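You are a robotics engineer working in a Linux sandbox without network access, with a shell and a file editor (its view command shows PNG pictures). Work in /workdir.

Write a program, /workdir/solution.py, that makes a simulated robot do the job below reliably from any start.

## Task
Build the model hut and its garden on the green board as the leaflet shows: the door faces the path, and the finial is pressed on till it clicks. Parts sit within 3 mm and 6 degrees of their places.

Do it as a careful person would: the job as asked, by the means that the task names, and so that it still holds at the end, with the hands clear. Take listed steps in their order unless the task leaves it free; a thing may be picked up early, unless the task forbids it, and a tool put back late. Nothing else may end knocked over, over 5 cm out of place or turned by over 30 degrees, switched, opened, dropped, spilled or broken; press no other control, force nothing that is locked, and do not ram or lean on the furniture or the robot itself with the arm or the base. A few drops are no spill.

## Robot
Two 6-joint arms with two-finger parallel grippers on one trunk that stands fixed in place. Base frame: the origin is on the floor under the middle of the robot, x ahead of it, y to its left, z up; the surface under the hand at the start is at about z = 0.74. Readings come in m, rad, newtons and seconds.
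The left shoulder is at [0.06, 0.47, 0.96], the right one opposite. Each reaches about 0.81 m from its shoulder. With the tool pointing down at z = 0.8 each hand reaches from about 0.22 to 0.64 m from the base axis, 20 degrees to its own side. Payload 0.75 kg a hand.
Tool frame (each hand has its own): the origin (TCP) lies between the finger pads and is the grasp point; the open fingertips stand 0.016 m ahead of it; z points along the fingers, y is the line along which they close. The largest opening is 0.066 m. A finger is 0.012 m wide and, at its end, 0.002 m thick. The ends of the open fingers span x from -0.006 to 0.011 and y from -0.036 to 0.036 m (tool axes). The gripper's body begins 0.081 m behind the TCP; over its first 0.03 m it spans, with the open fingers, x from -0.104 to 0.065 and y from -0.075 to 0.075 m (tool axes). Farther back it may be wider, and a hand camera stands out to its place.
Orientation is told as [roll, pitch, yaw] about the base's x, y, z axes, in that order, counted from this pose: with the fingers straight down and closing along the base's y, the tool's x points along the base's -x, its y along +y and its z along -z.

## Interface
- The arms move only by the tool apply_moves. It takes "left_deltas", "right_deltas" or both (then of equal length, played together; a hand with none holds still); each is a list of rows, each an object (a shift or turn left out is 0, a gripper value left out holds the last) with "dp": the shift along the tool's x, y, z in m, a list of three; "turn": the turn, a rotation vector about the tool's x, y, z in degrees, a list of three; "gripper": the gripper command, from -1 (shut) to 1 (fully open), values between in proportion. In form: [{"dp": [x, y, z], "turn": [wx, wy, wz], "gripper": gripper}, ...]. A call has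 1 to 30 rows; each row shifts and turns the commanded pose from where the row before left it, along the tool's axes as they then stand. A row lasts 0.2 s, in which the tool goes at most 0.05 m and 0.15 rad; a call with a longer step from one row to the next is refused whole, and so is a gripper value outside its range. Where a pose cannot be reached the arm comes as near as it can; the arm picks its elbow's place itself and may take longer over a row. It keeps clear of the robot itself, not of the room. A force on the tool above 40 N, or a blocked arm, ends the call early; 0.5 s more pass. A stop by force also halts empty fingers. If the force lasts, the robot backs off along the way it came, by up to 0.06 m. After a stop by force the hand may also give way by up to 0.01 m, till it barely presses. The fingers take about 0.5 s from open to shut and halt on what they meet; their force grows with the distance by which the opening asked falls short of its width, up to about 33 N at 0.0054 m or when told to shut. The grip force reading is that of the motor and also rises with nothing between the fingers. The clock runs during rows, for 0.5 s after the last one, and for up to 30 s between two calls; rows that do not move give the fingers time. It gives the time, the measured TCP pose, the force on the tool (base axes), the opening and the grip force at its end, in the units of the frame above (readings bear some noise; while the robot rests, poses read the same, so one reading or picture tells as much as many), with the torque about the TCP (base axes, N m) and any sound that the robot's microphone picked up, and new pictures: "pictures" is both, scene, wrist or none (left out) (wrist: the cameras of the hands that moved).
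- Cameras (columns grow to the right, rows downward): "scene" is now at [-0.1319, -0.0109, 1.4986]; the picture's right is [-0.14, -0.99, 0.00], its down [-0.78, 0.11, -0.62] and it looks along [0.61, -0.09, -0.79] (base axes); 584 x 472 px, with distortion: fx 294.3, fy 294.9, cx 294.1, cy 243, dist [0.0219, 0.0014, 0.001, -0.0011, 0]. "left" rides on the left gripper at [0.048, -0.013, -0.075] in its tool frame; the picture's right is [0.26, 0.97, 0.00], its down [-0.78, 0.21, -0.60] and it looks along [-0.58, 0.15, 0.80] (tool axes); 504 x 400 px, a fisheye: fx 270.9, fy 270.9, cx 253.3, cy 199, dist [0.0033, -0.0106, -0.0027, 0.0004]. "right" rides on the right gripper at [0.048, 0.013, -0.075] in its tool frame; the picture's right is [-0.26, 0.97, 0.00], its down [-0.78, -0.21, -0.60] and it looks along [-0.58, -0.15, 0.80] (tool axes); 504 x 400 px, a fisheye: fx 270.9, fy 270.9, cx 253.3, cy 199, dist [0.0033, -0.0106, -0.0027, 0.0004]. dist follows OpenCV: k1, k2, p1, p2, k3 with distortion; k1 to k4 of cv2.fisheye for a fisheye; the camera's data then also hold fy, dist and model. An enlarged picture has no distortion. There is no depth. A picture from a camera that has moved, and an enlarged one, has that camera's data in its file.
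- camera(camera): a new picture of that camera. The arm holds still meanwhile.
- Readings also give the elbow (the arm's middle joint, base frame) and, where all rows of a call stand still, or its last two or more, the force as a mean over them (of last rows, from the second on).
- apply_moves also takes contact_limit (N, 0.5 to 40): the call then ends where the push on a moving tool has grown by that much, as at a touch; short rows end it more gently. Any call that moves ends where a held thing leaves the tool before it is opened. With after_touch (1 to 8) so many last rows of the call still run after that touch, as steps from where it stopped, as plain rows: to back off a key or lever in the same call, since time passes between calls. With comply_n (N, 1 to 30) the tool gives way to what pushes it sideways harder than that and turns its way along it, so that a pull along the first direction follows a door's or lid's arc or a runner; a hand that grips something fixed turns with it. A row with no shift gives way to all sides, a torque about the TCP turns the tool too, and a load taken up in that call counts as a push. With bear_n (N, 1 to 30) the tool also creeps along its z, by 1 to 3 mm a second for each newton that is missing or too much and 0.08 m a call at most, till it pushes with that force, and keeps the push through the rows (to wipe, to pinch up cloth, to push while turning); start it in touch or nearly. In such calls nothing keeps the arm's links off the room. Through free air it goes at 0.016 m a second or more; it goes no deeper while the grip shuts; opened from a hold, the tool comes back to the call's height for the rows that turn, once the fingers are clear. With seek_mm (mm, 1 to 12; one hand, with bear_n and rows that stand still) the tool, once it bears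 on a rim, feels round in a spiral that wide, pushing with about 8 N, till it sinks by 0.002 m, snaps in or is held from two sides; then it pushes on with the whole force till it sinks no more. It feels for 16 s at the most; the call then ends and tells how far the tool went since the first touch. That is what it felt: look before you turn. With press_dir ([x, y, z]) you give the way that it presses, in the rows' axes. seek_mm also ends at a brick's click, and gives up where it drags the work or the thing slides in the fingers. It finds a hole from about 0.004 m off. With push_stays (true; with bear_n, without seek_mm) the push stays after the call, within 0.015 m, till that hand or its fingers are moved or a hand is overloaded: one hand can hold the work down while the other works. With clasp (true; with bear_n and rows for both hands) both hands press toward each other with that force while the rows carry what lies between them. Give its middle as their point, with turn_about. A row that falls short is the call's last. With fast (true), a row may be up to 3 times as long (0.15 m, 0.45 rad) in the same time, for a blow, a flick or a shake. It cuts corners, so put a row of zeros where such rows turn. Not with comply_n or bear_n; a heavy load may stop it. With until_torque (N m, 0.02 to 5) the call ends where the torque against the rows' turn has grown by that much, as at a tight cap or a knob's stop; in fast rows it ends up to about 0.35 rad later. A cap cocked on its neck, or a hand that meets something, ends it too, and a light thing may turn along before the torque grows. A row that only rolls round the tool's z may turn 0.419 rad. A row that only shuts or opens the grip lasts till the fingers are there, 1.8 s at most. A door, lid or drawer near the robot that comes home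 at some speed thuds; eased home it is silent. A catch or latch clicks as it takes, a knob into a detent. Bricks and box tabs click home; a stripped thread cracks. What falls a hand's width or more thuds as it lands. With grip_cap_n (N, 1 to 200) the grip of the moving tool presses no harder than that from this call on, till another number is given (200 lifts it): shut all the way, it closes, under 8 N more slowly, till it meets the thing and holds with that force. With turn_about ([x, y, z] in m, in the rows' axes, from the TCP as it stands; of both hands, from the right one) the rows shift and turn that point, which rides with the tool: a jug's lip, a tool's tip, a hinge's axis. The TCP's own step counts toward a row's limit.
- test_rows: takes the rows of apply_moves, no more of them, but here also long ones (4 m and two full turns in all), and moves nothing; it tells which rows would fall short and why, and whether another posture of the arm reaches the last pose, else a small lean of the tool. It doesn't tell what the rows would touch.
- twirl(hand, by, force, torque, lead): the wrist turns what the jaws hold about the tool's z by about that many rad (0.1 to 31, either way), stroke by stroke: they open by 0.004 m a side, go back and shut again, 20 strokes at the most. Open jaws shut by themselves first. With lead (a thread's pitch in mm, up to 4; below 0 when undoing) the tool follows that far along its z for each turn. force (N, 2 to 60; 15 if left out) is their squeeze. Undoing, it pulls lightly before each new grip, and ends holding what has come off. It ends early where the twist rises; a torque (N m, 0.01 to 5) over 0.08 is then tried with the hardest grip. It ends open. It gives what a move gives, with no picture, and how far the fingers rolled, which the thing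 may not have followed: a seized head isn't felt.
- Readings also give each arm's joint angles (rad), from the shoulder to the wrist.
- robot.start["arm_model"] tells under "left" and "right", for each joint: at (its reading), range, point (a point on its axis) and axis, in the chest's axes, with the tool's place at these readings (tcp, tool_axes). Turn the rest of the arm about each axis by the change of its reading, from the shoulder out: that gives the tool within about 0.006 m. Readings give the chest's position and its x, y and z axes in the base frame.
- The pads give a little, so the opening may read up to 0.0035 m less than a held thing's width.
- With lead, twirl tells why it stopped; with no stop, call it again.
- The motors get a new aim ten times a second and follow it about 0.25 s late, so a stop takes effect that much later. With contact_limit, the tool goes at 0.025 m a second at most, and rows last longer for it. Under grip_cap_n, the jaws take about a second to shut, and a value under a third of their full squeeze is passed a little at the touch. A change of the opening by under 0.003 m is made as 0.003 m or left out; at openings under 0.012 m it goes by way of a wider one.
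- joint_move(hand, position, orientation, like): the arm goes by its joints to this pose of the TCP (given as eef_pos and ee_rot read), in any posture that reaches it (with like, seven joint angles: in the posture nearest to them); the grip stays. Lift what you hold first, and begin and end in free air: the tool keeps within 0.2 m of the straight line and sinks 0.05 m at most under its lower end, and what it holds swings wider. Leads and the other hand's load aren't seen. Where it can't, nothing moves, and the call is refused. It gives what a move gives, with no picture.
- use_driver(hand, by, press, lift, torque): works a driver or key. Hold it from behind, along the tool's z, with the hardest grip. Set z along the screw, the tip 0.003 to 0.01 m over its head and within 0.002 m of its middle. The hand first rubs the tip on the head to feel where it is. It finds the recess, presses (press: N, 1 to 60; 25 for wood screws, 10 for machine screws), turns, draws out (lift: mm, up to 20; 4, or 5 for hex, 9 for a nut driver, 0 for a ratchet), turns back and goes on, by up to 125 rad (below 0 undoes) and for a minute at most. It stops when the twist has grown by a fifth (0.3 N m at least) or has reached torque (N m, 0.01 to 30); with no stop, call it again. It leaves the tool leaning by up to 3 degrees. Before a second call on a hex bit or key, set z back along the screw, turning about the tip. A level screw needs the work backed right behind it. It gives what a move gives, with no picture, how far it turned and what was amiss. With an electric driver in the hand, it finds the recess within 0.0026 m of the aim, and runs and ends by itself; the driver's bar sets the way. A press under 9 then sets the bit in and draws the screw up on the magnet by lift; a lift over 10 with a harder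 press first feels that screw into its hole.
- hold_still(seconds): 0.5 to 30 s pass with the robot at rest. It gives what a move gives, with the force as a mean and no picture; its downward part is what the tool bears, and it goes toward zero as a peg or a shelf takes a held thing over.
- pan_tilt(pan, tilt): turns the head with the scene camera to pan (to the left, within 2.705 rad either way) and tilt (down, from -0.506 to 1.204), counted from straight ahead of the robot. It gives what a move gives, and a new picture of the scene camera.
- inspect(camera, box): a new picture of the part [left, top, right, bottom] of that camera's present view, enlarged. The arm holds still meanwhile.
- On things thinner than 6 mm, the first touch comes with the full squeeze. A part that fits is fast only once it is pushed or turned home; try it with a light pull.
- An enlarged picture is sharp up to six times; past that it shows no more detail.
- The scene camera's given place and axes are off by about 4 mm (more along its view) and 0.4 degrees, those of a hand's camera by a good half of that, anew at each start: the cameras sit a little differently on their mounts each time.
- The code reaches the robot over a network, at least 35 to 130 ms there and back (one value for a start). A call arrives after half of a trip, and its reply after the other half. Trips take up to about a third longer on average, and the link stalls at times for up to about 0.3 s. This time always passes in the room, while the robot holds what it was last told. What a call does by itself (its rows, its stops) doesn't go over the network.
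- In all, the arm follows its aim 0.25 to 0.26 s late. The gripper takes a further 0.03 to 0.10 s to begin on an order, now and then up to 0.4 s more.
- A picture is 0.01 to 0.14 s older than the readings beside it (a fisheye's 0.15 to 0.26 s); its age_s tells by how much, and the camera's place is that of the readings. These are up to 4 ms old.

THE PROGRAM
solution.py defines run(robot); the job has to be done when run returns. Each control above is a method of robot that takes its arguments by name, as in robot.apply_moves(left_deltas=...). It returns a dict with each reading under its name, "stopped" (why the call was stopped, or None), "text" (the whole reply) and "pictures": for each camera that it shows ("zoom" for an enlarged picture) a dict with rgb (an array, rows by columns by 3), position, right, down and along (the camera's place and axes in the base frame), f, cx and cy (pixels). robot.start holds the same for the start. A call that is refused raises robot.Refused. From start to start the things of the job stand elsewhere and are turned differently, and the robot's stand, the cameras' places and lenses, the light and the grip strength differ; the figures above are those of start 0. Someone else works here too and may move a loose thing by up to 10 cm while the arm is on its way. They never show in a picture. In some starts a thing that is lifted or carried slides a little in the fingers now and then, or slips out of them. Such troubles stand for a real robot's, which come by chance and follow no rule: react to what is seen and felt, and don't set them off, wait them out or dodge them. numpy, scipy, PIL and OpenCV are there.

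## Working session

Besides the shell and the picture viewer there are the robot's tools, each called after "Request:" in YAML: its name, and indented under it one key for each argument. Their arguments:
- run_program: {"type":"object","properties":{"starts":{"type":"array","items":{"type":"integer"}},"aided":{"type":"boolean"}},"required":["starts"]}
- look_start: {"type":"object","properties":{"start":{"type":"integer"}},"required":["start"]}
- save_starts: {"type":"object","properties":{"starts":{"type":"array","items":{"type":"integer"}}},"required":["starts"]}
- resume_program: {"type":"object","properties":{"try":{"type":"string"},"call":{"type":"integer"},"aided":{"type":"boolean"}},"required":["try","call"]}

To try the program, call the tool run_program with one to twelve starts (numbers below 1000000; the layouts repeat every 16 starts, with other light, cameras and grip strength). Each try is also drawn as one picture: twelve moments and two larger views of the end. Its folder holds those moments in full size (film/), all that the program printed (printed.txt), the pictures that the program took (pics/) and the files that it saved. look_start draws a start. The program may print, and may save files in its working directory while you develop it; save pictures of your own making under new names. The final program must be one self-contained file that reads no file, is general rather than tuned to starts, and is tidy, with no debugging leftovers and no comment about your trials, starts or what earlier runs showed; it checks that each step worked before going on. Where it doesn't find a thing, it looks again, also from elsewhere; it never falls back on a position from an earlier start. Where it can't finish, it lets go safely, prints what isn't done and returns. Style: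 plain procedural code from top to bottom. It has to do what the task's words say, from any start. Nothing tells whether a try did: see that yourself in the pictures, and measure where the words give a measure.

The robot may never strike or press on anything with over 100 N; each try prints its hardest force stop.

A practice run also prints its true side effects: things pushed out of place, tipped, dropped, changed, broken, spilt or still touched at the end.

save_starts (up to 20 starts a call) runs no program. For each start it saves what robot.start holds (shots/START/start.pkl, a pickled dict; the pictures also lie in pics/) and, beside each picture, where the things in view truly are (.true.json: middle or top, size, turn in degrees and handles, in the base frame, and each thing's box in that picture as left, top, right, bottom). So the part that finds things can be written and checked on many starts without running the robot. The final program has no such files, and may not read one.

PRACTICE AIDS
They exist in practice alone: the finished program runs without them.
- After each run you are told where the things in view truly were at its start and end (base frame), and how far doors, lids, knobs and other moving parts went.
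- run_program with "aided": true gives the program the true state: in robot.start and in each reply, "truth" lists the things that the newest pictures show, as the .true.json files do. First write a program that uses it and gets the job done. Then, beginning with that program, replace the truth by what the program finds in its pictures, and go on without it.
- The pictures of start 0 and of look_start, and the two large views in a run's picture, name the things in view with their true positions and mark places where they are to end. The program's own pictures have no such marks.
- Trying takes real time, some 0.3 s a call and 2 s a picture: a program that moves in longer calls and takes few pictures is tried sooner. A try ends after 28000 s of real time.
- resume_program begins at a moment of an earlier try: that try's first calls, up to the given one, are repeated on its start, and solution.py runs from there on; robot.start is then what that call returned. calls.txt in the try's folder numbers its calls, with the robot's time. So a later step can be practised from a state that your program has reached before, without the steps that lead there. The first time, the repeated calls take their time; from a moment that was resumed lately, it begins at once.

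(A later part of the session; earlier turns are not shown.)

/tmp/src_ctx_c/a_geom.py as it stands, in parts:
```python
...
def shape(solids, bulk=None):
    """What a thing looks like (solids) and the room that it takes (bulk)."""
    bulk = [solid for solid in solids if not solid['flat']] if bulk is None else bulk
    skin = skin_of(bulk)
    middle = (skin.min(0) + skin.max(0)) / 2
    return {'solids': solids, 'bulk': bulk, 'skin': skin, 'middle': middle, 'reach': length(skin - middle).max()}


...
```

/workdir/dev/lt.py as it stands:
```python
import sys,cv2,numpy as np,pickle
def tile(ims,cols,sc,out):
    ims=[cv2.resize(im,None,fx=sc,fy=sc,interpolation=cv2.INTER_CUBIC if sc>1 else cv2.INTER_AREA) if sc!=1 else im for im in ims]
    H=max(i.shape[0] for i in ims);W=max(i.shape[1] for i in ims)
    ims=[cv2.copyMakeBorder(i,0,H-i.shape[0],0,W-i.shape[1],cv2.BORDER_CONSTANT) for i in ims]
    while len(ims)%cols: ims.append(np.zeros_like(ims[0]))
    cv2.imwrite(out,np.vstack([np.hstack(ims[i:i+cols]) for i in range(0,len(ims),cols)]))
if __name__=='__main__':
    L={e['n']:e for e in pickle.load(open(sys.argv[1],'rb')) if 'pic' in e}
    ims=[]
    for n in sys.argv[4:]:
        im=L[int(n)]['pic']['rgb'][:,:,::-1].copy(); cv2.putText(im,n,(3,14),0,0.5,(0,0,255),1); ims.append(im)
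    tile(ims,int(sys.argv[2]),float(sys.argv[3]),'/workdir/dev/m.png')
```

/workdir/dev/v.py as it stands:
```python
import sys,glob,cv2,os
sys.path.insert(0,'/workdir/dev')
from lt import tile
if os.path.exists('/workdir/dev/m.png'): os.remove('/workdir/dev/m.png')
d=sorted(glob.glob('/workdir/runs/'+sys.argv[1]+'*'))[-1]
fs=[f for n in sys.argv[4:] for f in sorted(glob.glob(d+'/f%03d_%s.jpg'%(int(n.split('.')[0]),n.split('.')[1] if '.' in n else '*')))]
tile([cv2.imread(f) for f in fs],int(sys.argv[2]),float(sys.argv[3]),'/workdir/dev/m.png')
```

View /workdir/runs/024_start79/film.png

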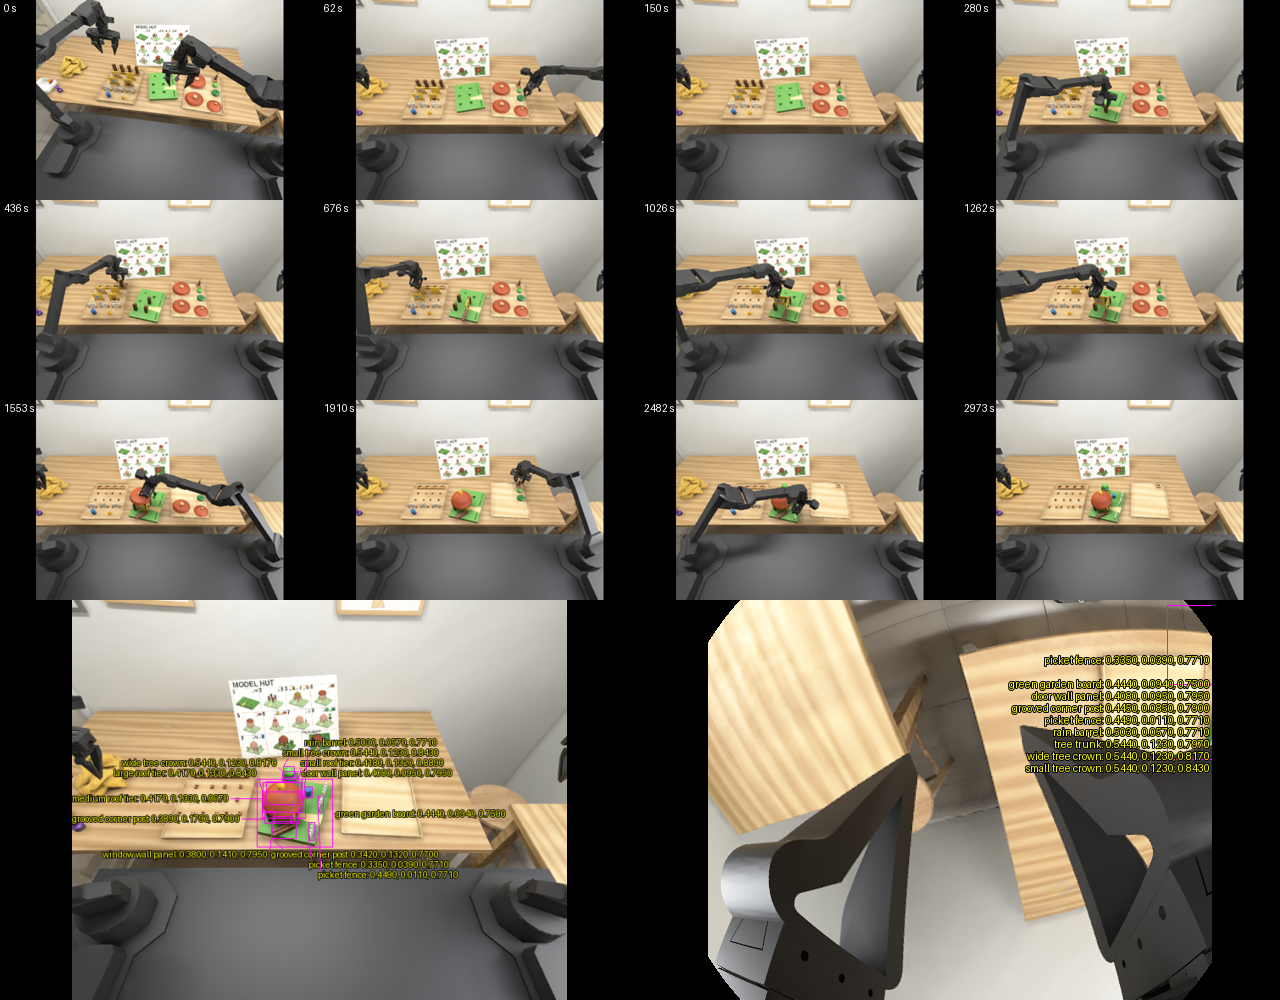

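```bash
cd /workdir; awk '$1>=80 && $1<=88' runs/024_start79/log.txt | cut -c1-200 | grep -v line_up | head -70
```

```text
80 c433 t736 fit ['l', 'l', 's'] True 0.9s window wall 0.78/128 [-0.0 0.2 -0.1][0.0 -0.2 -0.6] board 0.83/1057 [0.0 0.0 -0.0][-0.0 0.0 0.0] | post=0.12/83
80 c433 t736 < place True [0.2 -0.1 0.6]
80 c433 t736 DUMP window wall
80 c433 t736 > grasp left window wall tilt -12
81 c438 t743 fit ['l', 'l', 's'] True 0.9s window wall 0.89/220 [0.0 -0.0 -0.0][-0.0 -0.0 0.0] |
82 c442 t747 fit ['l', 'l', 's'] True 0.5s window wall 0.85/221 [0.0 0.0 -0.0][0.0 0.0 0.0] |
82 c443 t750   cr [-1.2 1.0 -5.0] ()  left [-0.1 0.2 0.2] sl [0.1 1.0 1.1 -0.4 -0.9 -0.3] F [1 0 5] w21.8
82 c444 t751   cr [-0.1 0.2 -5.0] ()  left [0.9 0.1 0.8] sl [0.8 1.0 1.0 -1.1 -0.6 -0.5] F [1 -0 4] w21.8
82 c445 t753   cr [0.9 0.1 -2.5] ()  left [-1.2 -0.1 -0.5] sl [0.4 1.1 -1.1 -0.4 0.8 -0.5] F [-11 -1 2] w21.8
82 c446 t754   cr [-1.2 -0.1 -0.5] ()  left [-0.1 0.1 -0.8] sl [0.6 0.1 -0.1 0.1 0.9 0.2] F [-0 -1 -2] w21.8
82 c447 t756 < grasp True w4.8 [-0.2 0.0 0.7][-0.0 0.1 0.0]
82 c447 t756 > lift 
82 c448 t758   cr [0.0 0.0 5.0] ()  left [-1.0 -0.2 -1.1] sl [0.6 -0.2 -1.3 0.8 0.7 0.8] F [-4 -1 -4] w4.8
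82 c449 t760   cr [-1.0 -0.2 5.0] ()  left [0.2 -0.0 0.2] sl [-0.5 -1.1 -0.4 1.1 0.8 1.1] F [6 1 -8] w4.8
82 c450 t761   cr [0.2 -0.0 5.0] ()  left [1.0 -0.2 0.5] sl [-0.7 -1.1 -0.2 1.3 0.9 0.8] F [6 1 -7] w4.8
82 c451 t763   cr [1.0 -0.2 4.6] ()  left [0.6 0.1 0.3] sl [-0.6 -1.2 0.4 1.3 0.8 0.8] F [10 1 -7] w4.8
83 c455 t765 fit ['l', 'l', 's'] True 1.0s window wall 0.95/167 [-0.7 -0.5 -0.1][0.0 0.1 0.1] |
83 c455 t765 < lift True 
83 c455 t765 > place window wall
84 c459 t771 fit ['l', 'l', 's'] True 1.0s window wall 0.94/167 [-0.3 -0.3 -0.4][-0.0 0.0 -0.1] board 0.85/1119 [0.0 0.0 0.0][-0.0 0.0 -0.0] | post=0.11/61
85 c463 t775 fit ['l', 'l', 's'] True 0.7s window wall 0.88/206 [0.3 -0.2 -0.0][-0.1 -0.1 -0.1] board 0.81/1026 [-0.0 0.0 -0.0][-0.0 0.0 0.0] | post=0.13/75
85 c463 t775 > sink [1.4 0.6 11.4][-0.3 -0.3 -0.3]
85 c464 t777   cr [-1.4 -0.6 -3.0] ()  left [-0.5 -2.0 2.3] sl [0.0 1.0 -0.7 -1.2 -0.2 -1.0] F [-7 6 0] w4.8
85 c465 t779   cr [-0.5 -2.0 -2.0] ()  left [0.3 0.5 -0.6] sl [0.1 1.0 -0.1 -1.7 -0.8 -1.1] F [-4 4 2] w4.8
85 c466 t780   cr [0.3 0.5 -2.0] ()  left [0.2 0.3 -0.6] sl [0.3 1.0 -0.3 -0.9 -0.8 -0.8] F [-5 4 2] w4.8
85 c467 t782   cr [0.2 0.3 -2.0] ()  left [-0.1 0.7 0.6] sl [0.8 0.9 -0.3 -1.3 -0.9 -0.8] F [-5 4 2] w4.8
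85 c468 t784   cr [-0.1 0.7 -3.0] (0.0,)  left [-0.4 0.4 -0.2] sl [0.6 1.0 -0.8 -1.5 -0.8 -0.5] F [-8 6 1] w4.8
85 c469 t785   cr [-0.4 0.4 -3.0] (0.0,)  left [-1.1 0.4 -2.2] sl [0.2 1.0 -0.9 -1.0 -1.0 -0.3] F [-8 7 1] w4.8
85 c470 t787   cr [-1.1 0.4 -3.0] (0.0,)  left [-0.3 -0.1 -3.2] sl [-0.2 0.2 -0.7 -0.3 0.9 0.0] F [-4 3 -3] w4.8
85 c471 t788   cr [-0.3 -0.1 -1.5] (1.0,)  left [0.8 -1.1 0.9] sl [0.0 -0.5 1.0 -1.1 -0.9 -1.0] F [9 -7 -1] w4.8
85 c472 t790   cr [0.3 -1.4 -6.0] (0.0,)  left [1.6 -0.2 -1.0] sl [-0.3 0.1 1.0 -1.4 -0.8 -0.9] F [5 -3 1] w4.8
85 c473 t792   cr [1.2 -0.5 -6.0] (0.0,)  left [0.2 0.9 -0.4] sl [-0.2 1.0 -1.0 -1.3 -0.9 -0.7] F [-8 7 1] w4.8
85 c474 t794   cr [0.5 0.5 -6.0] (0.0,)  left [0.8 -0.0 0.3] sl [0.5 0.8 0.9 -0.9 -0.5 -0.5] F [1 -1 3] w4.8
85 c475 t795   cr [0.7 0.1 -6.0] (0.0,)  left [0.1 -0.3 0.2] sl [1.0 1.0 1.1 -1.0 -0.8 -0.2] F [0 -1 5] w4.8
85 c476 t797   cr [0.3 -0.2 -6.0] (0.0,)  left [-0.1 0.3 0.4] sl [-0.0 0.9 1.0 -1.4 -0.9 -0.6] F [1 -0 4] w4.8
85 c477 t798   cr [0.1 0.2 -6.0] (0.0,)  left [0.3 0.1 0.2] sl [0.4 1.0 1.1 -1.0 -0.8 -0.6] F [1 -1 5] w4.8
85 c478 t800   cr [0.2 0.1 -6.0] (0.0,)  left [0.0 0.2 0.1] sl [0.6 1.1 1.1 -0.5 -0.4 -0.4] F [-0 -0 5] w4.8
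85 c479 t802   cr [0.1 0.2 -6.0] (0.0,)  left [-1.3 1.4 -1.3] sl [0.5 1.3 1.2 -1.0 -1.1 -0.5] F [-0 0 6] w4.8
85 c480 t803   cr [-0.9 1.0 -6.0] (0.0,)  left [-2.4 1.5 -3.9] sl [-1.0 1.9 0.4 0.1 -1.1 1.6] F [-6 6 8] w4.8
85 c481 t805   cr [-1.9 1.4 -6.0] (0.0,)  left [-2.8 2.1 -4.8] sl [-1.1 2.1 0.3 -0.3 -0.7 1.2] F [-8 7 9] w5.0
85 c482 t806   cr [-2.5 1.8 -6.0] (0.0,)  left [-2.8 2.2 -5.2] sl [-2.0 1.8 2.5 0.1 -1.2 1.6] F [3 -1 10] w5.0
85 c483 t808   cr [-2.7 2.1 -6.0] (0.0,)  left [-2.6 2.1 -5.9] sl [-0.8 1.7 1.5 1.0 -0.2 1.9] F [-1 1 8] w5.0
85 c484 t810   cr [-2.6 2.1 -1.5] (1.0,)  left [-1.8 1.6 -1.5] sl [-0.6 0.6 1.9 1.9 0.9 2.3] F [5 -4 3] w5.0
85 c485 t811   cr [-2.0 1.7 -1.5] (2.5,)  left [-1.8 1.1 -1.0] sl [-0.0 0.6 2.4 1.3 -0.2 2.0] F [8 -7 4] w5.0
85 c486 t813   cr [-1.2 1.3 -1.5] (2.5,)  left [-1.6 1.2 -0.7] sl [-0.2 1.1 2.6 0.7 -0.7 2.1] F [6 -5 7] w5.0
85 c487 t814   cr [-2.2 1.2 -6.0] (0.0,)  left [-2.3 1.3 -5.8] sl [-1.4 1.9 0.5 1.3 -0.2 2.6] F [-6 5 8] w5.0
85 c488 t816   cr [-2.3 1.3 -1.5] (1.0,)  left [-2.4 1.4 -1.4] sl [-1.8 1.4 1.9 1.2 -0.8 2.0] F [3 -1 7] w5.0
85 c489 t818   cr [-2.4 1.4 -1.5] (2.5,)  left [-2.0 1.0 -1.3] sl [-0.9 0.8 2.9 1.5 -0.4 2.1] F [9 -7 5] w5.0
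85 c490 t819   cr [-1.4 1.1 -1.5] (2.5,)  left [-1.6 0.9 -1.9] sl [-1.2 1.4 -0.3 2.7 1.0 3.3] F [-8 6 4] w5.0
85 c491 t821   cr [-2.6 1.5 -1.5] (2.5,)  left [-2.4 1.2 -1.3] sl [-1.5 0.7 2.6 1.6 -0.2 2.2] F [9 -6 4] w5.0
85 c492 t822   cr [-2.4 0.1 -1.5] (4.0,)  left [-2.6 0.2 -1.3] sl [-2.3 0.8 2.6 1.2 -0.6 1.7] F [8 -5 5] w5.0
85 c492 t822 < sink 0.0126 [2.8 -1.9 -57.4][-0.9 0.4 1.4]
85 c493 t824   cr [-2.8 1.9 6.0] ()  left [1.8 1.6 0.2] sl [-0.7 -0.4 -1.1 0.8 0.5 0.0] F [-2 2 -5] w4.8
85 c494 t826   cr [1.8 1.6 6.0] ()  left [2.2 0.2 1.2] sl [0.7 -1.1 0.7 1.2 0.8 0.5] F [9 -8 -6] w4.8
85 c495 t827   cr [2.2 0.2 6.0] ()  left [-1.5 0.0 -1.3] sl [0.3 -0.6 -1.1 0.8 0.7 0.5] F [-1 0 -6] w4.8
85 c496 t829   cr [-1.5 0.0 6.0] ()  left [-0.1 -1.7 0.9] sl [-0.5 -1.1 -0.7 0.9 0.8 0.4] F [3 -3 -8] w4.8
85 c497 t831   cr [-0.1 -1.7 6.0] ()  left [0.0 -0.2 -0.4] sl [-0.7 -1.1 -1.1 0.9 0.9 0.3] F [2 -1 -8] w4.8
85 c498 t832   cr [0.0 -0.2 6.0] ()  left [0.2 -0.1 0.4] sl [-0.8 -1.0 -0.5 1.4 0.9 0.8] F [4 -3 -7] w4.8
85 c499 t834   cr [0.2 -0.1 6.0] ()  left [-0.1 -0.1 0.7] sl [-0.8 -1.1 -1.0 1.1 0.8 0.4] F [2 -1 -8] w4.8
85 c500 t835   cr [-0.1 -0.1 6.0] ()  left [-0.0 0.1 -0.3] sl [-0.2 -1.1 0.1 1.3 1.0 0.4] F [7 -6 -6] w4.8
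85 c501 t837   cr [-0.0 0.1 6.0] ()  left [0.6 -0.8 0.8] sl [0.2 -1.1 0.5 1.3 0.9 0.3] F [8 -7 -5] w4.8
85 c502 t839   cr [0.6 -0.8 6.0] ()  left [-1.1 0.4 0.8] sl [-0.5 -0.5 -1.0 1.3 1.0 0.3] F [-1 1 -6] w4.8
85 c503 t840   cr [-1.1 0.4 6.0] ()  left [0.3 -0.5 0.1] sl [-0.3 -1.1 0.3 1.0 0.9 0.4] F [8 -7 -5] w4.8
85 c504 t842   cr [0.3 -0.5 5.7] ()  left [0.6 -1.1 0.7] sl [-0.1 -1.1 0.8 1.1 0.7 0.3] F [10 -8 -4] w4.8
86 c508 t844 fit ['l', 'l', 's'] True 1.1s window wall 0.89/192 [1.6 -0.2 -2.1][0.0 -1.2 -0.0] board 0.79/1033 [0.1 -0.1 -0.0][-0.0 0.0 -0.0] | post=0.13/65
86 c508 t844 > sink [-2.3 -3.1 8.7][-1.1 0.4 -0.2]
86 c509 t847   cr [2.3 3.1 -3.0] ()  left [1.3 0.3 1.4] sl [0.9 0.3 1.1 -1.5 -0.9 -1.3] F [4 -4 3] w4.8
86 c510 t849   cr [1.3 0.3 -1.0] ()  left [-0.3 -0.5 -0.2] sl [0.4 0.7 1.1 -1.4 -0.8 -0.9] F [2 -2 4] w4.8
86 c511 t850   cr [-0.3 -0.5 -2.0] ()  left [-0.5 -0.5 1.5] sl [0.1 1.0 -0.4 -1.2 -0.9 -1.0] F [-5 5 2] w4.8
86 c512 t852   cr [-0.5 -0.5 -3.0] (0.0,)  left [-1.0 -0.1 -1.0] sl [-0.6 1.1 -0.5 -1.4 -0.8 -0.7] F [-6 6 2] w4.8
```

```bash
cd /workdir; python3 dev/v.py 024_start79 4 0.7 85.0 85.1 86.0 86.1 87.0 87.1 88.1 88.2
```

```text
(no output)
```

View /workdir/dev/m.png

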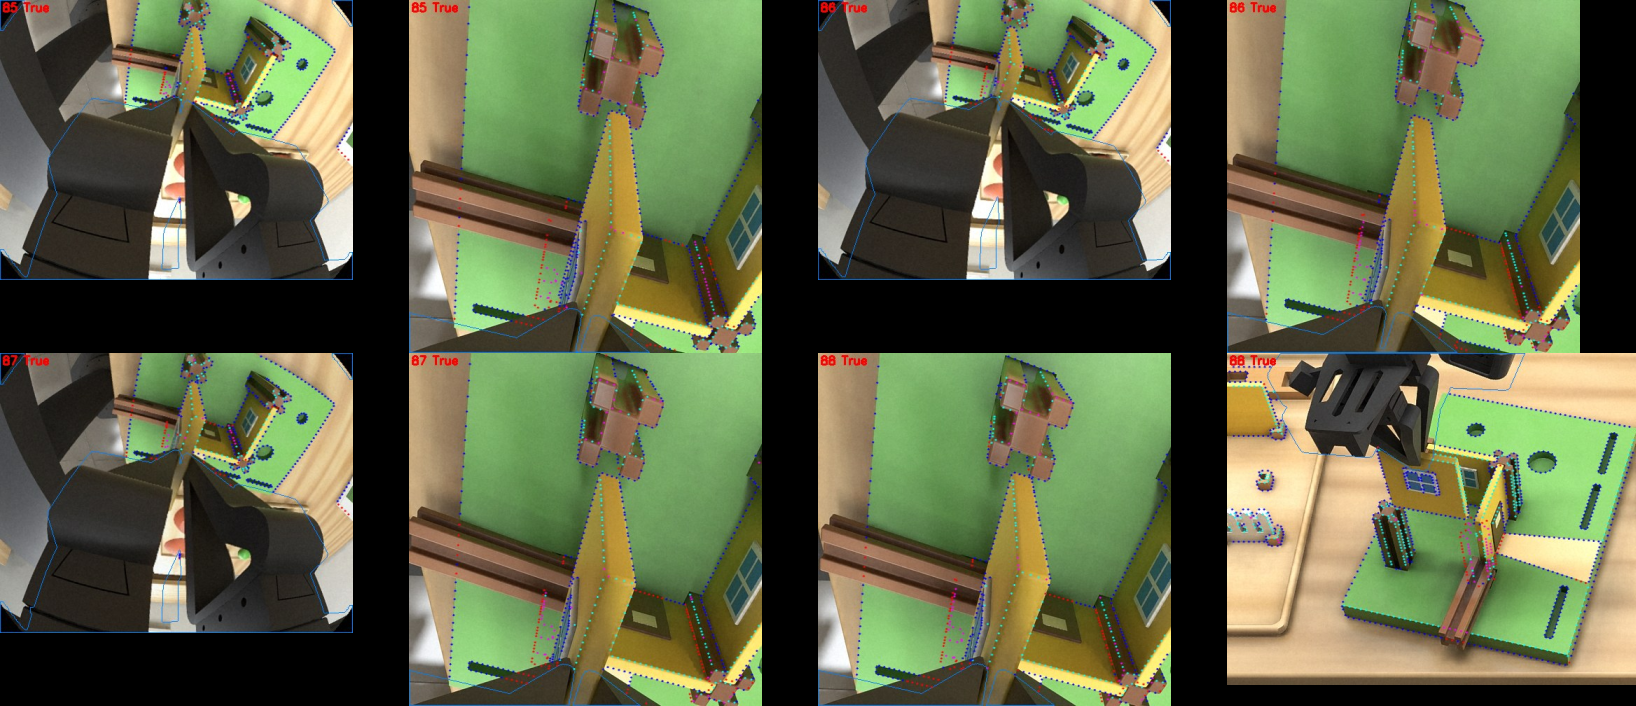

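```bash
cd /workdir; grep -n "DUMP" runs/024_start79/log.txt | head -8; awk '/DUMP door/{p=1} /DUMP window/{p=0} p' runs/024_start79/log.txt | awk '/> place/{p=1} p' | cut -c1-170 | grep -v line_up | head -60
```

```text
44:28 c80 t220 DUMP post
78:35 c125 t289 DUMP post
110:42 c169 t348 DUMP post
150:49 c221 t421 DUMP post
184:56 c266 t482 DUMP door wall
284:73 c376 t653 DUMP window wall
329:80 c433 t736 DUMP window wall
784:103 c899 t1438 DUMP plain wall
61 c292 t523 > place door wall
62 c297 t537 fit ['l', 'l', 's'] True 0.9s door wall 0.72/163 [-2.8 0.5 -1.7][0.3 1.5 0.2] board 0.94/904 [-0.0 0.0 -0.0][0.0 0.0 0.0] |
63 c297 t537 fit ['l', 'l', 's'] True 0.9s door wall 0.83/160 [-3.8 0.2 -6.7][0.0 2.2 0.2] board 0.95/904 [-0.0 0.0 -0.0][0.0 0.0 0.0] |
64 c302 t543 fit ['l', 'l', 's'] True 0.6s door wall 0.84/162 [-0.0 -0.1 -0.2][-0.0 -0.1 0.0] board 0.93/893 [0.0 0.0 -0.0][0.0 0.0 0.0] |
64 c302 t543 > sink [-0.4 -0.9 13.5][-0.1 -0.4 -0.0]
64 c303 t546   cr [0.4 0.9 -3.0] ()  left [-0.1 -0.1 -2.4] sl [0.6 -0.5 0.7 1.6 -0.5 -0.1] F [10 -10 0] w4.8
64 c304 t548   cr [-0.1 -0.1 -3.0] ()  left [0.5 -0.6 1.2] sl [-0.3 -0.6 1.0 1.2 -0.9 0.1] F [14 -13 1] w4.8
64 c305 t549   cr [0.5 -0.6 -3.0] ()  left [0.6 -1.0 1.7] sl [-0.4 -0.5 1.1 1.4 -0.9 0.1] F [13 -12 1] w4.8
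64 c306 t551   cr [0.6 -1.0 -1.0] ()  left [-0.6 0.5 -0.9] sl [-0.6 0.1 0.2 1.2 -0.9 0.5] F [2 -2 0] w4.8
64 c307 t552   cr [-0.6 0.5 -2.0] ()  left [1.0 -0.6 0.8] sl [-0.3 -0.4 1.0 0.8 -0.9 0.0] F [11 -11 1] w4.8
64 c308 t554   cr [1.0 -0.6 -3.0] (0.0,)  left [-0.0 0.5 -0.9] sl [-0.1 0.1 1.7 0.8 -1.1 -0.4] F [12 -12 4] w4.8
64 c309 t556   cr [-0.0 0.5 -3.0] (0.0,)  left [-1.8 0.1 -0.4] sl [-0.1 0.4 1.6 0.6 -0.7 0.5] F [8 -8 4] w4.8
64 c310 t557   cr [-1.1 0.1 -6.0] (0.0,)  left [-3.3 2.4 -5.7] sl [-1.0 1.3 0.0 1.1 -1.2 0.5] F [-8 8 3] w4.8
64 c311 t559   cr [-2.7 1.7 -1.5] (1.0,)  left [-0.0 -0.8 0.6] sl [-0.5 -0.4 1.3 1.0 0.9 -0.1] F [12 -11 0] w4.8
64 c312 t561   cr [-0.8 -0.1 -6.0] (0.0,)  left [-1.4 0.5 -1.8] sl [-1.2 0.2 1.9 0.5 -1.1 0.1] F [12 -11 5] w4.8
64 c313 t562   cr [-1.2 0.3 -6.0] (0.0,)  left [-2.6 0.8 -0.8] sl [-1.9 0.4 2.0 -1.3 -0.6 0.2] F [12 -10 5] w4.8
64 c314 t564   cr [-2.2 0.6 -6.0] (0.0,)  left [-2.8 1.5 -2.7] sl [-1.6 0.8 1.9 -1.1 -1.1 0.0] F [8 -6 6] w4.8
64 c315 t566   cr [-2.6 1.2 -6.0] (0.0,)  left [-2.7 0.5 -1.0] sl [-3.1 0.9 2.2 -1.1 -0.8 -0.3] F [10 -7 6] w4.8
64 c316 t567   cr [-2.7 0.7 -6.0] (0.0,)  left [-2.5 1.3 -4.0] sl [-2.7 1.3 1.9 -1.0 -1.1 -0.0] F [5 -2 7] w4.8
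64 c317 t569   cr [-2.6 1.1 -6.0] (0.0,)  left [-1.5 1.7 -4.1] sl [-1.7 1.5 -0.1 -1.1 0.5 -0.1] F [-10 11 2] w4.8
64 c318 t570   cr [-1.8 1.5 -6.0] (0.0,)  left [2.5 2.7 -0.0] sl [-1.7 0.9 1.6 -1.1 -0.5 0.1] F [5 -3 5] w4.8
64 c319 t572   cr [1.2 2.4 -6.0] (0.0,)  left [0.9 -0.0 1.1] sl [0.3 1.0 -0.7 -0.2 -0.5 -0.3] F [-10 10 1] w4.8
64 c320 t574   cr [1.0 0.7 -6.0] (0.0,)  left [-1.7 -0.4 -1.0] sl [0.1 1.0 -1.0 -0.6 -0.8 0.5] F [-11 11 1] w4.8
64 c321 t575   cr [-0.9 -0.0 -6.0] (0.0,)  left [0.2 -1.1 1.2] sl [-0.2 0.2 1.0 -0.9 -0.8 0.1] F [7 -6 1] w4.8
64 c322 t577   cr [-0.2 -0.8 -6.0] (0.0,)  left [-0.3 -0.9 -0.7] sl [-0.1 0.6 1.0 -1.4 -0.9 -0.1] F [3 -3 3] w4.8
64 c323 t578   cr [-0.3 -0.8 -6.0] (0.0,)  left [0.1 -0.3 0.6] sl [-0.5 0.9 1.1 -1.0 -0.9 0.5] F [2 -1 4] w4.8
64 c324 t580   cr [0.0 -0.5 -1.8] (0.0,)  left [-0.3 -0.3 1.0] sl [-0.7 1.1 0.9 -0.9 -0.8 0.0] F [-0 1 4] w4.8
64 c324 t580 < sink 0.0025 [0.5 0.5 -67.5][-1.2 -1.2 -0.9]
65 c327 t580 fit ['l', 'l', 's'] False 0.8s door wall 0.36/61 [0.0 0.0 0.0][0.0 0.0 0.0] | post=0.20/34
66 c327 t580 fit ['l', 'l', 's'] False 0.8s door wall 0.38/79 [0.0 0.0 0.0][0.0 0.0 0.0] | post=0.20/34
67 c327 t580 fit ['l', 'l', 's'] True 0.9s door wall 0.60/69 [-39.0 0.4 10.4][0.2 31.6 -0.5] | post=0.20/25
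67 c328 t585   cr [0.3 -0.0 6.0] ()  left [-1.1 0.9 1.0] sl [-0.6 1.1 -1.0 -0.6 0.9 -0.3] F [-12 12 0] w4.8
67 c329 t587   cr [-1.1 0.9 6.0] ()  left [0.5 -0.6 0.8] sl [0.1 0.1 -1.1 -0.0 0.8 -0.5] F [-6 6 -3] w4.8
67 c330 t588   cr [0.5 -0.6 6.0] ()  left [-0.6 0.7 -2.4] sl [-0.3 0.0 -1.0 0.1 0.8 -0.6] F [-5 5 -4] w4.8
67 c331 t590   cr [-0.6 0.7 6.0] ()  left [-0.5 0.9 -1.0] sl [-0.3 -0.4 -1.0 0.2 0.8 0.2] F [-2 2 -5] w4.8
67 c332 t592   cr [-0.5 0.9 6.0] ()  left [1.1 -0.4 0.1] sl [-0.0 -1.0 0.2 0.6 0.8 0.3] F [10 -10 -5] w4.8
67 c333 t593   cr [1.1 -0.4 6.0] ()  left [-1.3 -0.5 0.8] sl [0.8 -0.4 -1.0 0.6 1.0 -0.1] F [-3 2 -5] w4.8
67 c334 t595   cr [-1.3 -0.5 6.0] ()  left [0.1 -1.8 1.8] sl [-0.5 -1.2 1.0 0.2 0.9 -0.0] F [16 -15 -3] w4.8
67 c335 t596   cr [0.1 -1.8 6.0] ()  left [-0.9 1.0 -2.2] sl [-1.0 0.0 -0.9 0.2 0.9 -0.3] F [-5 5 -4] w4.8
67 c336 t598   cr [-0.9 1.0 6.0] ()  left [0.9 -0.6 1.6] sl [-0.4 -1.2 0.8 0.1 0.5 -0.2] F [15 -14 -3] w4.8
67 c337 t600   cr [0.9 -0.6 6.0] ()  left [-0.4 0.4 -1.7] sl [-0.0 -0.2 -1.0 0.1 0.9 -0.6] F [-4 4 -5] w4.8
67 c338 t601   cr [-0.4 0.4 6.0] ()  left [-0.5 0.6 -2.3] sl [-0.3 -0.2 -1.0 0.4 0.9 -0.2] F [-3 3 -5] w4.8
67 c339 t603   cr [-0.5 0.6 6.0] ()  left [-0.3 0.5 -0.8] sl [0.6 -0.5 -0.9 0.3 0.8 -0.1] F [-1 0 -5] w4.8
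67 c340 t605   cr [-0.3 0.5 1.9] ()  left [-0.3 0.2 -0.6] sl [0.1 -0.6 -1.0 0.2 0.9 -0.7] F [-1 0 -6] w4.8
68 c345 t611 fit ['l', 'l', 's'] True 0.8s door wall 0.76/101 [-2.0 0.2 3.5][0.2 2.3 0.4] board 0.88/563 [-0.1 -0.0 -0.0][0.0 0.0 0.0] | post=0.05/35
69 c350 t616 fit ['l', 'l', 's'] True 0.5s door wall 0.75/103 [-0.4 0.2 0.7][-0.0 0.8 0.1] board 0.87/576 [0.0 -0.0 -0.0][0.0 0.0 -0.0] | post=0.03/35
69 c350 t616 > sink [0.8 -2.2 15.7][-0.4 0.2 0.1]
69 c351 t618   cr [-0.8 2.2 -3.0] ()  left [0.3 -0.0 0.1] sl [0.3 0.1 1.0 0.7 -0.8 0.7] F [4 -6 2] w4.8
69 c352 t620   cr [0.3 -0.0 -3.0] ()  left [0.2 0.2 0.5] sl [0.4 0.9 0.6 1.1 0.9 0.8] F [-1 1 2] w4.8
69 c353 t622   cr [0.2 0.2 -3.0] ()  left [-0.2 0.2 -0.2] sl [-0.2 0.9 0.9 1.8 -0.8 1.2] F [0 -0 4] w4.8
69 c354 t623   cr [-0.2 0.2 -2.0] ()  left [0.0 -0.3 0.3] sl [-0.3 0.9 0.0 0.6 -0.8 0.6] F [-3 4 3] w4.8
69 c355 t625   cr [0.0 -0.3 -2.0] ()  left [-0.7 -0.2 -0.3] sl [0.1 1.0 0.0 1.2 -0.9 1.0] F [-3 4 3] w4.8
69 c356 t626   cr [-0.7 -0.2 -2.0] ()  left [-0.3 -0.4 0.2] sl [-0.4 1.0 -0.6 1.1 -0.7 1.1] F [-6 7 2] w4.8
69 c357 t628   cr [-0.3 -0.4 -3.0] (0.0,)  left [-0.8 -0.3 0.2] sl [-0.7 1.0 -0.9 1.4 -0.9 1.1] F [-7 9 1] w4.8
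69 c358 t630   cr [-0.8 -0.3 -3.0] (0.0,)  left [-0.1 1.0 -2.2] sl [-0.6 1.0 -0.7 1.0 -0.8 1.1] F [-6 8 2] w4.8
69 c359 t631   cr [0.1 0.8 -6.0] (0.0,)  left [1.6 0.2 0.7] sl [-0.4 0.5 0.9 1.4 -0.8 1.1] F [2 -3 3] w4.8
69 c360 t633   cr [1.2 0.4 -6.0] (0.0,)  left [-0.5 -1.8 1.5] sl [0.5 1.0 0.8 1.1 -0.7 0.6] F [-1 -0 4] w4.8
69 c361 t634   cr [-0.0 -1.2 -6.0] (0.0,)  left [-0.4 -0.5 0.2] sl [-0.8 1.0 1.0 1.5 -0.8 1.2] F [1 -1 5] w4.8
69 c362 t636   cr [-0.3 -0.7 -6.0] (0.0,)  left [-0.6 0.4 0.0] sl [-1.1 1.0 1.0 1.0 -0.8 0.7] F [1 -1 5] w4.8
69 c363 t638   cr [-0.5 0.1 -6.0] (0.0,)  left [0.4 0.6 1.2] sl [-0.9 1.0 0.9 1.0 -0.9 0.8] F [0 0 5] w4.8
```

```bash
cd /workdir; awk '$1>=56 && $1<=73' runs/024_start79/log.txt | grep -E "fit|grasp|place|DUMP" | cut -c1-190; python3 dev/v.py 024_start79 4 0.7 61.1 62.1 63.1 64.1 64.0 64.2 67.0 67.2
```

```text
56 c266 t482 fit ['l', 'l', 's'] True 0.8s post 0.97/143 [-0.1 0.0 -0.1][0.1 -0.2 0.0] board 0.94/861 [-0.0 0.0 -0.0][-0.0 0.0 0.0] |
56 c266 t482 < place True [0.1 -0.1 0.3]
56 c266 t482 DUMP door wall
56 c266 t482 > grasp left door wall tilt -12
57 c272 t496 fit ['l', 'l', 's'] True 1.0s door wall 0.80/206 [0.1 0.0 0.0][-0.0 -0.0 -0.0] |
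58 c276 t500 fit ['l', 'l', 's'] True 0.6s door wall 0.78/206 [-0.0 0.0 -0.0][-0.0 -0.0 -0.0] |
58 c283 t513 < grasp True w4.8 [0.2 0.0 0.1][-0.0 0.4 0.0]
59 c292 t523 fit ['l', 'l', 's'] True 0.9s door wall 0.74/158 [0.7 0.1 -0.1][0.0 -0.1 0.1] |
60 c292 t523 fit ['l', 'l', 's'] True 0.9s door wall 0.75/158 [0.7 0.1 -0.1][0.0 -0.1 0.1] |
61 c292 t523 fit ['l', 'l', 's'] True 1.0s door wall 0.76/157 [0.8 0.0 0.1][-0.0 -0.1 0.2] |
61 c292 t523 > place door wall
62 c297 t537 fit ['l', 'l', 's'] True 0.9s door wall 0.72/163 [-2.8 0.5 -1.7][0.3 1.5 0.2] board 0.94/904 [-0.0 0.0 -0.0][0.0 0.0 0.0] |
63 c297 t537 fit ['l', 'l', 's'] True 0.9s door wall 0.83/160 [-3.8 0.2 -6.7][0.0 2.2 0.2] board 0.95/904 [-0.0 0.0 -0.0][0.0 0.0 0.0] |
64 c302 t543 fit ['l', 'l', 's'] True 0.6s door wall 0.84/162 [-0.0 -0.1 -0.2][-0.0 -0.1 0.0] board 0.93/893 [0.0 0.0 -0.0][0.0 0.0 0.0] |
65 c327 t580 fit ['l', 'l', 's'] False 0.8s door wall 0.36/61 [0.0 0.0 0.0][0.0 0.0 0.0] | post=0.20/34
66 c327 t580 fit ['l', 'l', 's'] False 0.8s door wall 0.38/79 [0.0 0.0 0.0][0.0 0.0 0.0] | post=0.20/34
67 c327 t580 fit ['l', 'l', 's'] True 0.9s door wall 0.60/69 [-39.0 0.4 10.4][0.2 31.6 -0.5] | post=0.20/25
68 c345 t611 fit ['l', 'l', 's'] True 0.8s door wall 0.76/101 [-2.0 0.2 3.5][0.2 2.3 0.4] board 0.88/563 [-0.1 -0.0 -0.0][0.0 0.0 0.0] | post=0.05/35
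69 c350 t616 fit ['l', 'l', 's'] True 0.5s door wall 0.75/103 [-0.4 0.2 0.7][-0.0 0.8 0.1] board 0.87/576 [0.0 -0.0 -0.0][0.0 0.0 -0.0] | post=0.03/35
70 c371 t646 fit ['l', 'l', 's'] True 0.7s door wall 0.64/51 [-0.5 0.4 0.0][0.1 0.1 0.1] | post=0.13/18
71 c371 t646 fit ['l', 'l', 's'] True 0.7s door wall 0.79/55 [0.1 0.7 1.5][0.2 1.8 0.1] | post=0.13/18
72 c371 t646 fit ['l', 'l', 's'] True 0.7s door wall 0.67/54 [-0.6 0.6 2.0][0.0 -1.0 0.4] | post=0.14/18
73 c376 t653 fit ['l', 'l', 's'] True 0.9s door wall 0.75/137 [-0.2 0.3 0.3][0.0 -0.8 -0.6] board 0.81/803 [0.0 0.0 0.0][0.0 0.0 0.0] | post=0.25/90
73 c376 t653 < place True [0.3 0.3 0.8]
73 c376 t653 DUMP window wall
73 c376 t653 > grasp left window wall tilt -12
```

View /workdir/dev/m.png

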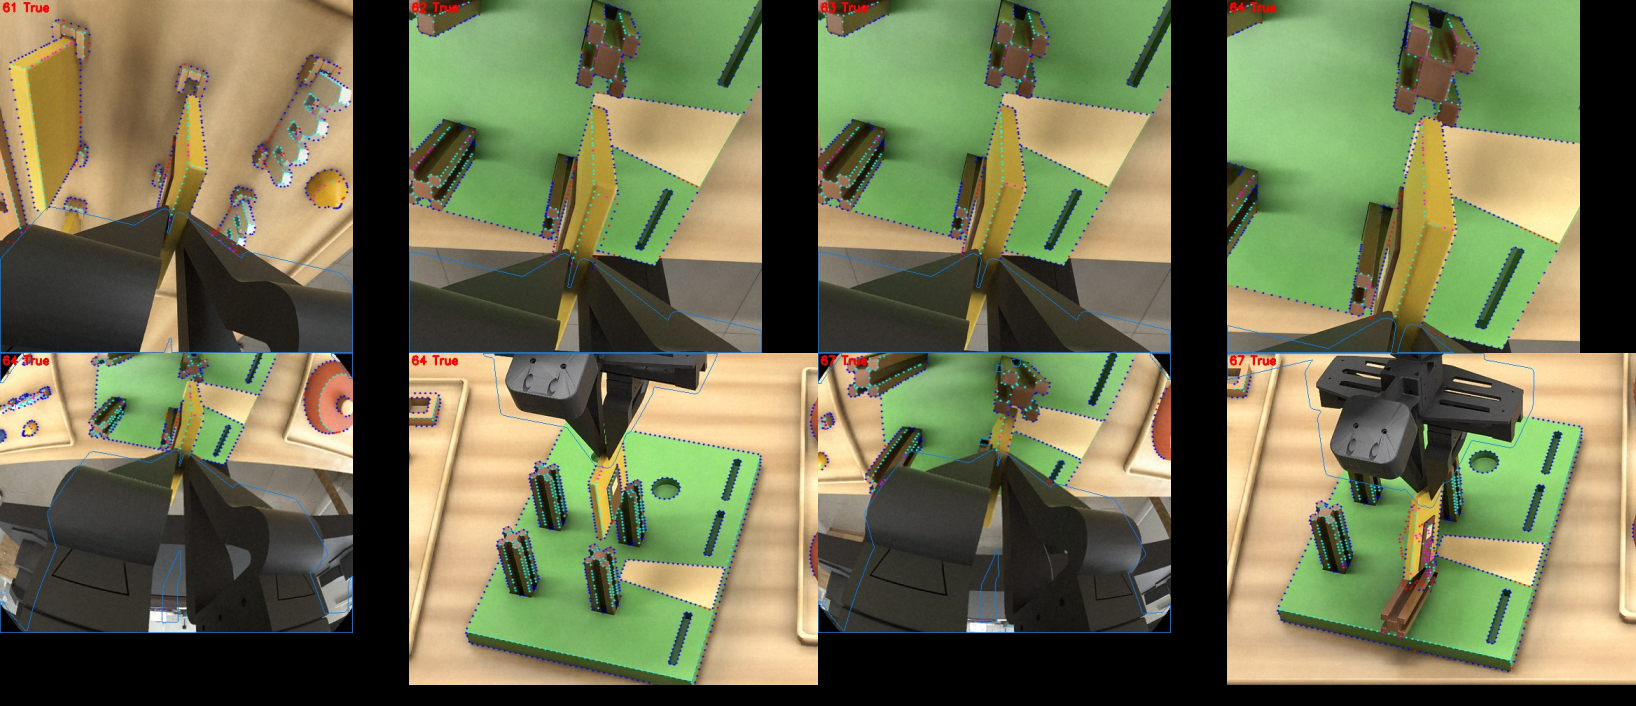

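```bash
cd /workdir; awk '/> press/{p=1} /< press/{p=0} p' runs/024_start71/log.txt | cut -c1-230 | tail -12; echo; awk '$1>=151 && $1<=160' runs/024_start74/log.txt | grep -v "  cr" | cut -c1-250; echo;  awk '$1>=173 && $1<=181' runs/024_start74/log.txt | cut -c1-200 | tail -22
```

```text
121 c714 t1059   cr [1.2 0.6 -1.3] ()  left [0.7 1.1 -1.5] sl [0.5 -0.4 1.1 -0.7 -1.0 0.2] F [15 -15 3] w11.8
121 c715 t1060   cr [0.7 1.1 -1.5] ()  left [0.6 0.4 -0.2] sl [0.8 -0.5 1.5 -1.2 -1.1 0.1] F [19 -18 5] w11.8
121 c716 t1062   cr [0.7 0.3 -1.0] (2,)  left [0.3 -0.2 -1.2] sl [0.9 -0.1 0.3 -1.6 -0.5 -0.4] F [5 -6 0] w11.8
121 c717 t1063   cr [0.5 -0.5 -1.0] (6,)  left [0.4 -0.5 -1.1] sl [0.6 -0.1 0.2 -1.0 -0.4 0.1] F [4 -5 0] w11.8
121 c718 t1065   cr [0.7 -0.7 -1.0] (10,)  left [0.5 -1.4 0.3] sl [1.2 1.2 3.1 -1.6 -0.7 -0.6] F [14 -14 12] w12.6
121 c719 t1067   cr [0.7 -1.6 -1.0] (14,)  left [1.7 -2.2 -0.6] sl [0.6 1.8 3.8 -1.3 -0.5 -1.0] F [13 -13 15] w12.9
121 c720 t1069 REPLY None ['heard: snap'] [('heard', 'snap')]
121 c720 t1069   cr [1.9 -2.4 -1.0] (18,)  left [1.8 -1.8 0.5] sl [-0.7 3.1 5.0 -0.7 -0.7 -0.5] F [11 -10 22] w13.4
121 c721 t1071   cr [0.8 -0.8 0.0] (6.0,)  left [0.8 -0.6 -0.3] sl [-0.5 1.7 0.4 0.5 1.2 -0.0] F [-12 12 2] w13.4
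121 c722 t1072 REPLY stopped in row 3 (left hand): the held thing left the tool; the commanded pose is now the measured one ['stopped in row 3 (left hand): the held thing left the tool; the commanded pose is now the measured one']
121 c722 t1072   cr [0.8 -0.6 6.0] ()  left [1.0 -1.1 -0.8] sl [1.1 0.6 -0.9 -0.4 1.1 -0.3] F [-12 11 -4] w11.8
122 c727 t1076 fit ['l', 'l', 's'] True 1.0s finial 0.90/82 [-0.8 -0.7 -0.2][0.3 -0.1 0.0] board 0.94/799 [0.0 -0.1 -0.0][-0.0 -0.0 0.0] |

151 c865 t1310 fit ['r', 'r', 's'] True 1.0s wide crown 0.81/240 [-1.1 1.3 -0.0][0.0 -0.0 0.0] board 0.85/829 [0.0 0.0 0.0][-0.0 0.0 0.0] |
151 c865 t1310 < place True [1.7 -0.0 0.0]
151 c865 t1310 DUMP wide crown
151 c865 t1310 > grasp left wide crown tilt -42
152 c872 t1337 fit ['l', 'l', 's'] True 0.8s wide crown 0.83/217 [0.3 0.3 -0.4][0.1 0.1 -0.0] | leaflet=0.12/102
152 c872 t1337 > line_up [2.0 3.1 29.7][1.7 0.2 -0.2]
152 c874 t1342 < line_up True [-0.1 0.1 15.5][-0.3 -0.1 -0.1]
153 c877 t1342 fit ['l', 'l', 's'] True 0.6s wide crown 0.83/201 [-0.1 -0.0 -0.0][0.0 -0.0 -0.0] | leaflet=0.12/105
153 c885 t1356 < grasp True w53.0 [-0.7 0.0 1.6][0.0 -0.4 -0.0]
153 c885 t1356 > lift 
154 c892 t1363 fit ['l', 'l', 's'] True 0.8s wide crown 0.89/168 [-0.5 0.1 -0.7][-0.2 -0.0 0.1] | leaflet=0.15/105
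154 c892 t1363 < lift True 
154 c892 t1363 > place wide crown
154 c893 t1370 REPLY None ['left hand out of reach, approached as far as the arm can: row 24 (row 24: the arm is stretched; short by 0.018 m and 0.14 rad)'] []
155 c897 t1372 fit ['l', 'l', 's'] False 1.0s wide crown 0.88/161 [0.0 0.0 0.0][0.0 0.0 0.0] trunk 0.35/140 [0.0 0.0 0.0][0.0 0.0 0.0] | leaflet=0.30/76
156 c897 t1372 fit ['l', 'l', 's'] False 1.0s wide crown 0.88/158 [0.0 0.0 0.0][0.0 0.0 0.0] trunk 0.36/140 [0.0 0.0 0.0][0.0 0.0 0.0] | leaflet=0.30/76
157 c897 t1372 fit ['l', 'l', 's'] False 1.0s wide crown 0.88/157 [0.0 0.0 0.0][0.0 0.0 0.0] trunk 0.34/138 [0.0 0.0 0.0][0.0 0.0 0.0] | leaflet=0.31/75 trunk=0.34/138
157 c897 t1372 < place False [22.1 99.6 5.4]
157 c897 t1372 > withdraw 
157 c899 t1382 < withdraw None 
157 c899 t1382 > review 
157 c899 t1382 > seek board[453 2 740]
158 c900 t1382 fit ['s'] True 0.4s board 0.92/423 [0.1 -0.2 0.0][0.0 0.0 0.1] |
158 c900 t1382 < seek True board[452.7 2.0 739.7][0.0 -0.1 2.2]
159 c902 t1382 fit ['s', 's'] True 0.5s  |
159 c902 t1382 < review None ['wide crown', 'small crown']
159 c902 t1382 > place wide crown
160 c906 t1389 fit ['l', 'l', 's'] True 0.9s wide crown 0.82/166 [-1.1 0.2 -0.7][-0.1 0.1 -0.0] trunk 0.98/145 [0.2 -0.1 0.1][-0.0 -0.1 -0.0] |
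160 c906 t1389 > line_up [2.2 2.4 16.7][1.3 0.5 -0.1]
160 c907 t1392 < line_up True [0.4 1.4 15.5][-0.2 -0.2 0.2]

175 c974 t1497 fit ['r', 'r', 's'] True 0.6s small crown 0.82/176 [-1.5 1.2 0.0][-0.0 -0.0 -0.0] board 0.85/426 [-0.1 -0.0 0.0][-0.0 -0.0 -0.0] |
175 c974 t1497 < place True [1.8 0.0 0.0]
175 c974 t1497 DUMP small crown
175 c974 t1497 > grasp left small crown tilt -30
176 c981 t1528 fit ['l', 'l', 's'] False 0.3s small crown 0.07/186 [0.0 0.0 0.0][0.0 0.0 0.0] | small cr=0.07/186
177 c981 t1528 fit ['l', 'l', 's'] False 0.3s small crown 0.09/187 [0.0 0.0 0.0][0.0 0.0 0.0] | small cr=0.09/187
178 c981 t1528 fit ['l', 'l', 's'] True 0.3s small crown 0.77/150 [-20.6 -22.0 -1.6][0.2 -1.2 0.3] |
178 c981 t1528 < grasp False w55.9 [-182.2 -138.5 19.1][127.4 94.0 -32.7]
178 c981 t1528 > withdraw 
178 c985 t1542 < withdraw None 
178 c985 t1542 > review 
178 c985 t1542 > seek board[453 3 740]
179 c986 t1542 fit ['s'] True 0.4s board 0.91/441 [-0.1 -1.1 0.0][0.0 -0.0 -0.0] |
179 c986 t1542 < seek True board[452.8 2.1 739.7][0.0 -0.1 2.2]
180 c988 t1542 fit ['s', 's'] True 0.5s  |
180 c988 t1542 < review None ['small crown', 'fence']
180 c988 t1542 > seek small crown[275 -148 739]
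181 c989 t1542 fit ['s'] True 0.2s small crown 0.81/30 [0.1 0.4 -0.0][0.0 0.1 -0.6] |
181 c989 t1542 < seek True small crown[275.3 -147.2 738.8][1.0 -1.3 -1.5]
181 c989 t1542 !FAIL
181 c989 t1542 DUMP small crown
181 c989 t1542 > grasp left small crown tilt -30
```

```bash
cd /workdir; awk '$1>=247 && $1<=252' runs/024_start79/log.txt | cut -c1-200 | tail -18;  awk '/DUMP push/{p=1} p' runs/024_start79/log.txt | cut -c1-330 | head -14; cat /tmp/r1.txt | tail -3; python3 dev/v.py 024_start74 4 0.7 156.0 157.0 157.1 157.2 177.0 177.1 177.2 178.0; cp dev/m.png dev/m2.png;  python3 dev/v.py 024_start79 4 0.7 248.1 249.0 249.1 249.2; python3 -c "
import cv2,numpy as np
a,b=cv2.imread('dev/m2.png'),cv2.imread('dev/m.png'); w=min(a.shape[1],b.shape[1]); cv2.imwrite('dev/m.png',np.vstack([a[:,:w],b[:,:w]]))"
```

```text
247 c1773 t2770 fit ['l', 'l', 's'] True 0.7s barrel 0.90/165 [-0.1 0.7 0.1][-0.1 0.0 -0.0] board 0.85/599 [0.1 -0.1 -0.0][-0.0 0.0 -0.0] | post=0.25/15
247 c1773 t2770 < place True [0.8 0.1 0.1]
247 c1773 t2770 DUMP barrel
247 c1773 t2770 > grasp right barrel tilt -42
248 c1780 t2788 fit ['r', 'r', 's'] False 0.9s barrel 0.08/183 [0.0 0.0 0.0][0.0 0.0 0.0] | post=0.20/25 barrel=0.08/183
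249 c1780 t2788 fit ['r', 'r', 's'] False 0.9s barrel 0.12/184 [0.0 0.0 0.0][0.0 0.0 0.0] | post=0.20/25 barrel=0.12/184
250 c1780 t2788 fit ['r', 'r', 's'] True 0.9s barrel 0.96/171 [-30.6 -2.4 0.6][-0.0 0.1 -0.2] | post=0.20/25
250 c1780 t2788 < grasp False w42.0 [-88.0 -145.9 35.8][-152.2 43.4 58.4]
250 c1780 t2788 > withdraw 
250 c1783 t2801 < withdraw None 
250 c1783 t2801 > review 
250 c1783 t2801 > seek board[446 100 740]
251 c1784 t2801 fit ['s'] True 0.5s board 0.91/461 [0.0 0.1 0.0][-0.0 0.0 0.0] |
251 c1784 t2801 < seek True board[446.1 100.5 740.1][-0.1 0.2 -13.4]
252 c1786 t2801 fit ['s', 's'] True 0.6s  | post=0.27/31
252 c1786 t2801 < review None ['barrel']
252 c1786 t2801 > seek barrel[325 -20 741]
260 c1837 t2870 DUMP push
260 c1837 t2870 > push_back [445.9 100.4 740.1][-0.1 0.2 -13.3]
260 c1841 t2884 REPLY None ["left hand out of reach, approached as far as the arm can: row 3 (row 3: the arm would meet the robot's body; short by 0.008 m and 0.0 rad)"] []
260 c1841 t2884 > slide left[509.8 103.6 739.9][-0.1 0.2 -13.3]
260 c1842 t2885 REPLY None ["left hand out of reach, approached as far as the arm can: row 1 (row 1: the arm would meet the robot's body; short by 0.003 m and 0.0 rad)"] []
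260 c1843 t2887 < slide None [434.7 102.0 740.0][0.0 0.0 -13.6][-1.5 4.0 5.1]
260 c1844 t2889 > withdraw 
260 c1848 t2903 < withdraw None 
260 c1848 t2903 > seek board[435 102 740]
261 c1849 t2903 fit ['s'] True 0.4s board 0.85/373 [11.5 1.2 0.0][-0.0 0.0 0.3] |
261 c1849 t2903 < seek True board[446.2 100.5 740.0][-0.0 0.0 -13.4]
261 c1853 t2916 REPLY None ["left hand out of reach, approached as far as the arm can: row 2 (row 2: the arm would meet the robot's body; short by 0.004 m and 0.0 rad)"] []
261 c1853 t2916 > slide left[509.8 103.6 739.9][-0.0 0.0 -13.4]
261 c1854 t2917 REPLY None ["left hand out of reach, approached as far as the arm can: row 2 (row 2: the arm would meet the robot's body; short by 0.004 m and 0.0 rad)"] []
120 E0.30 [505 -92 21] 130s DRAG[-35 -20]0r
121 E0.20 [379 71 5] 162s 
122 E0.20 [385 88 -94] 24s 
```

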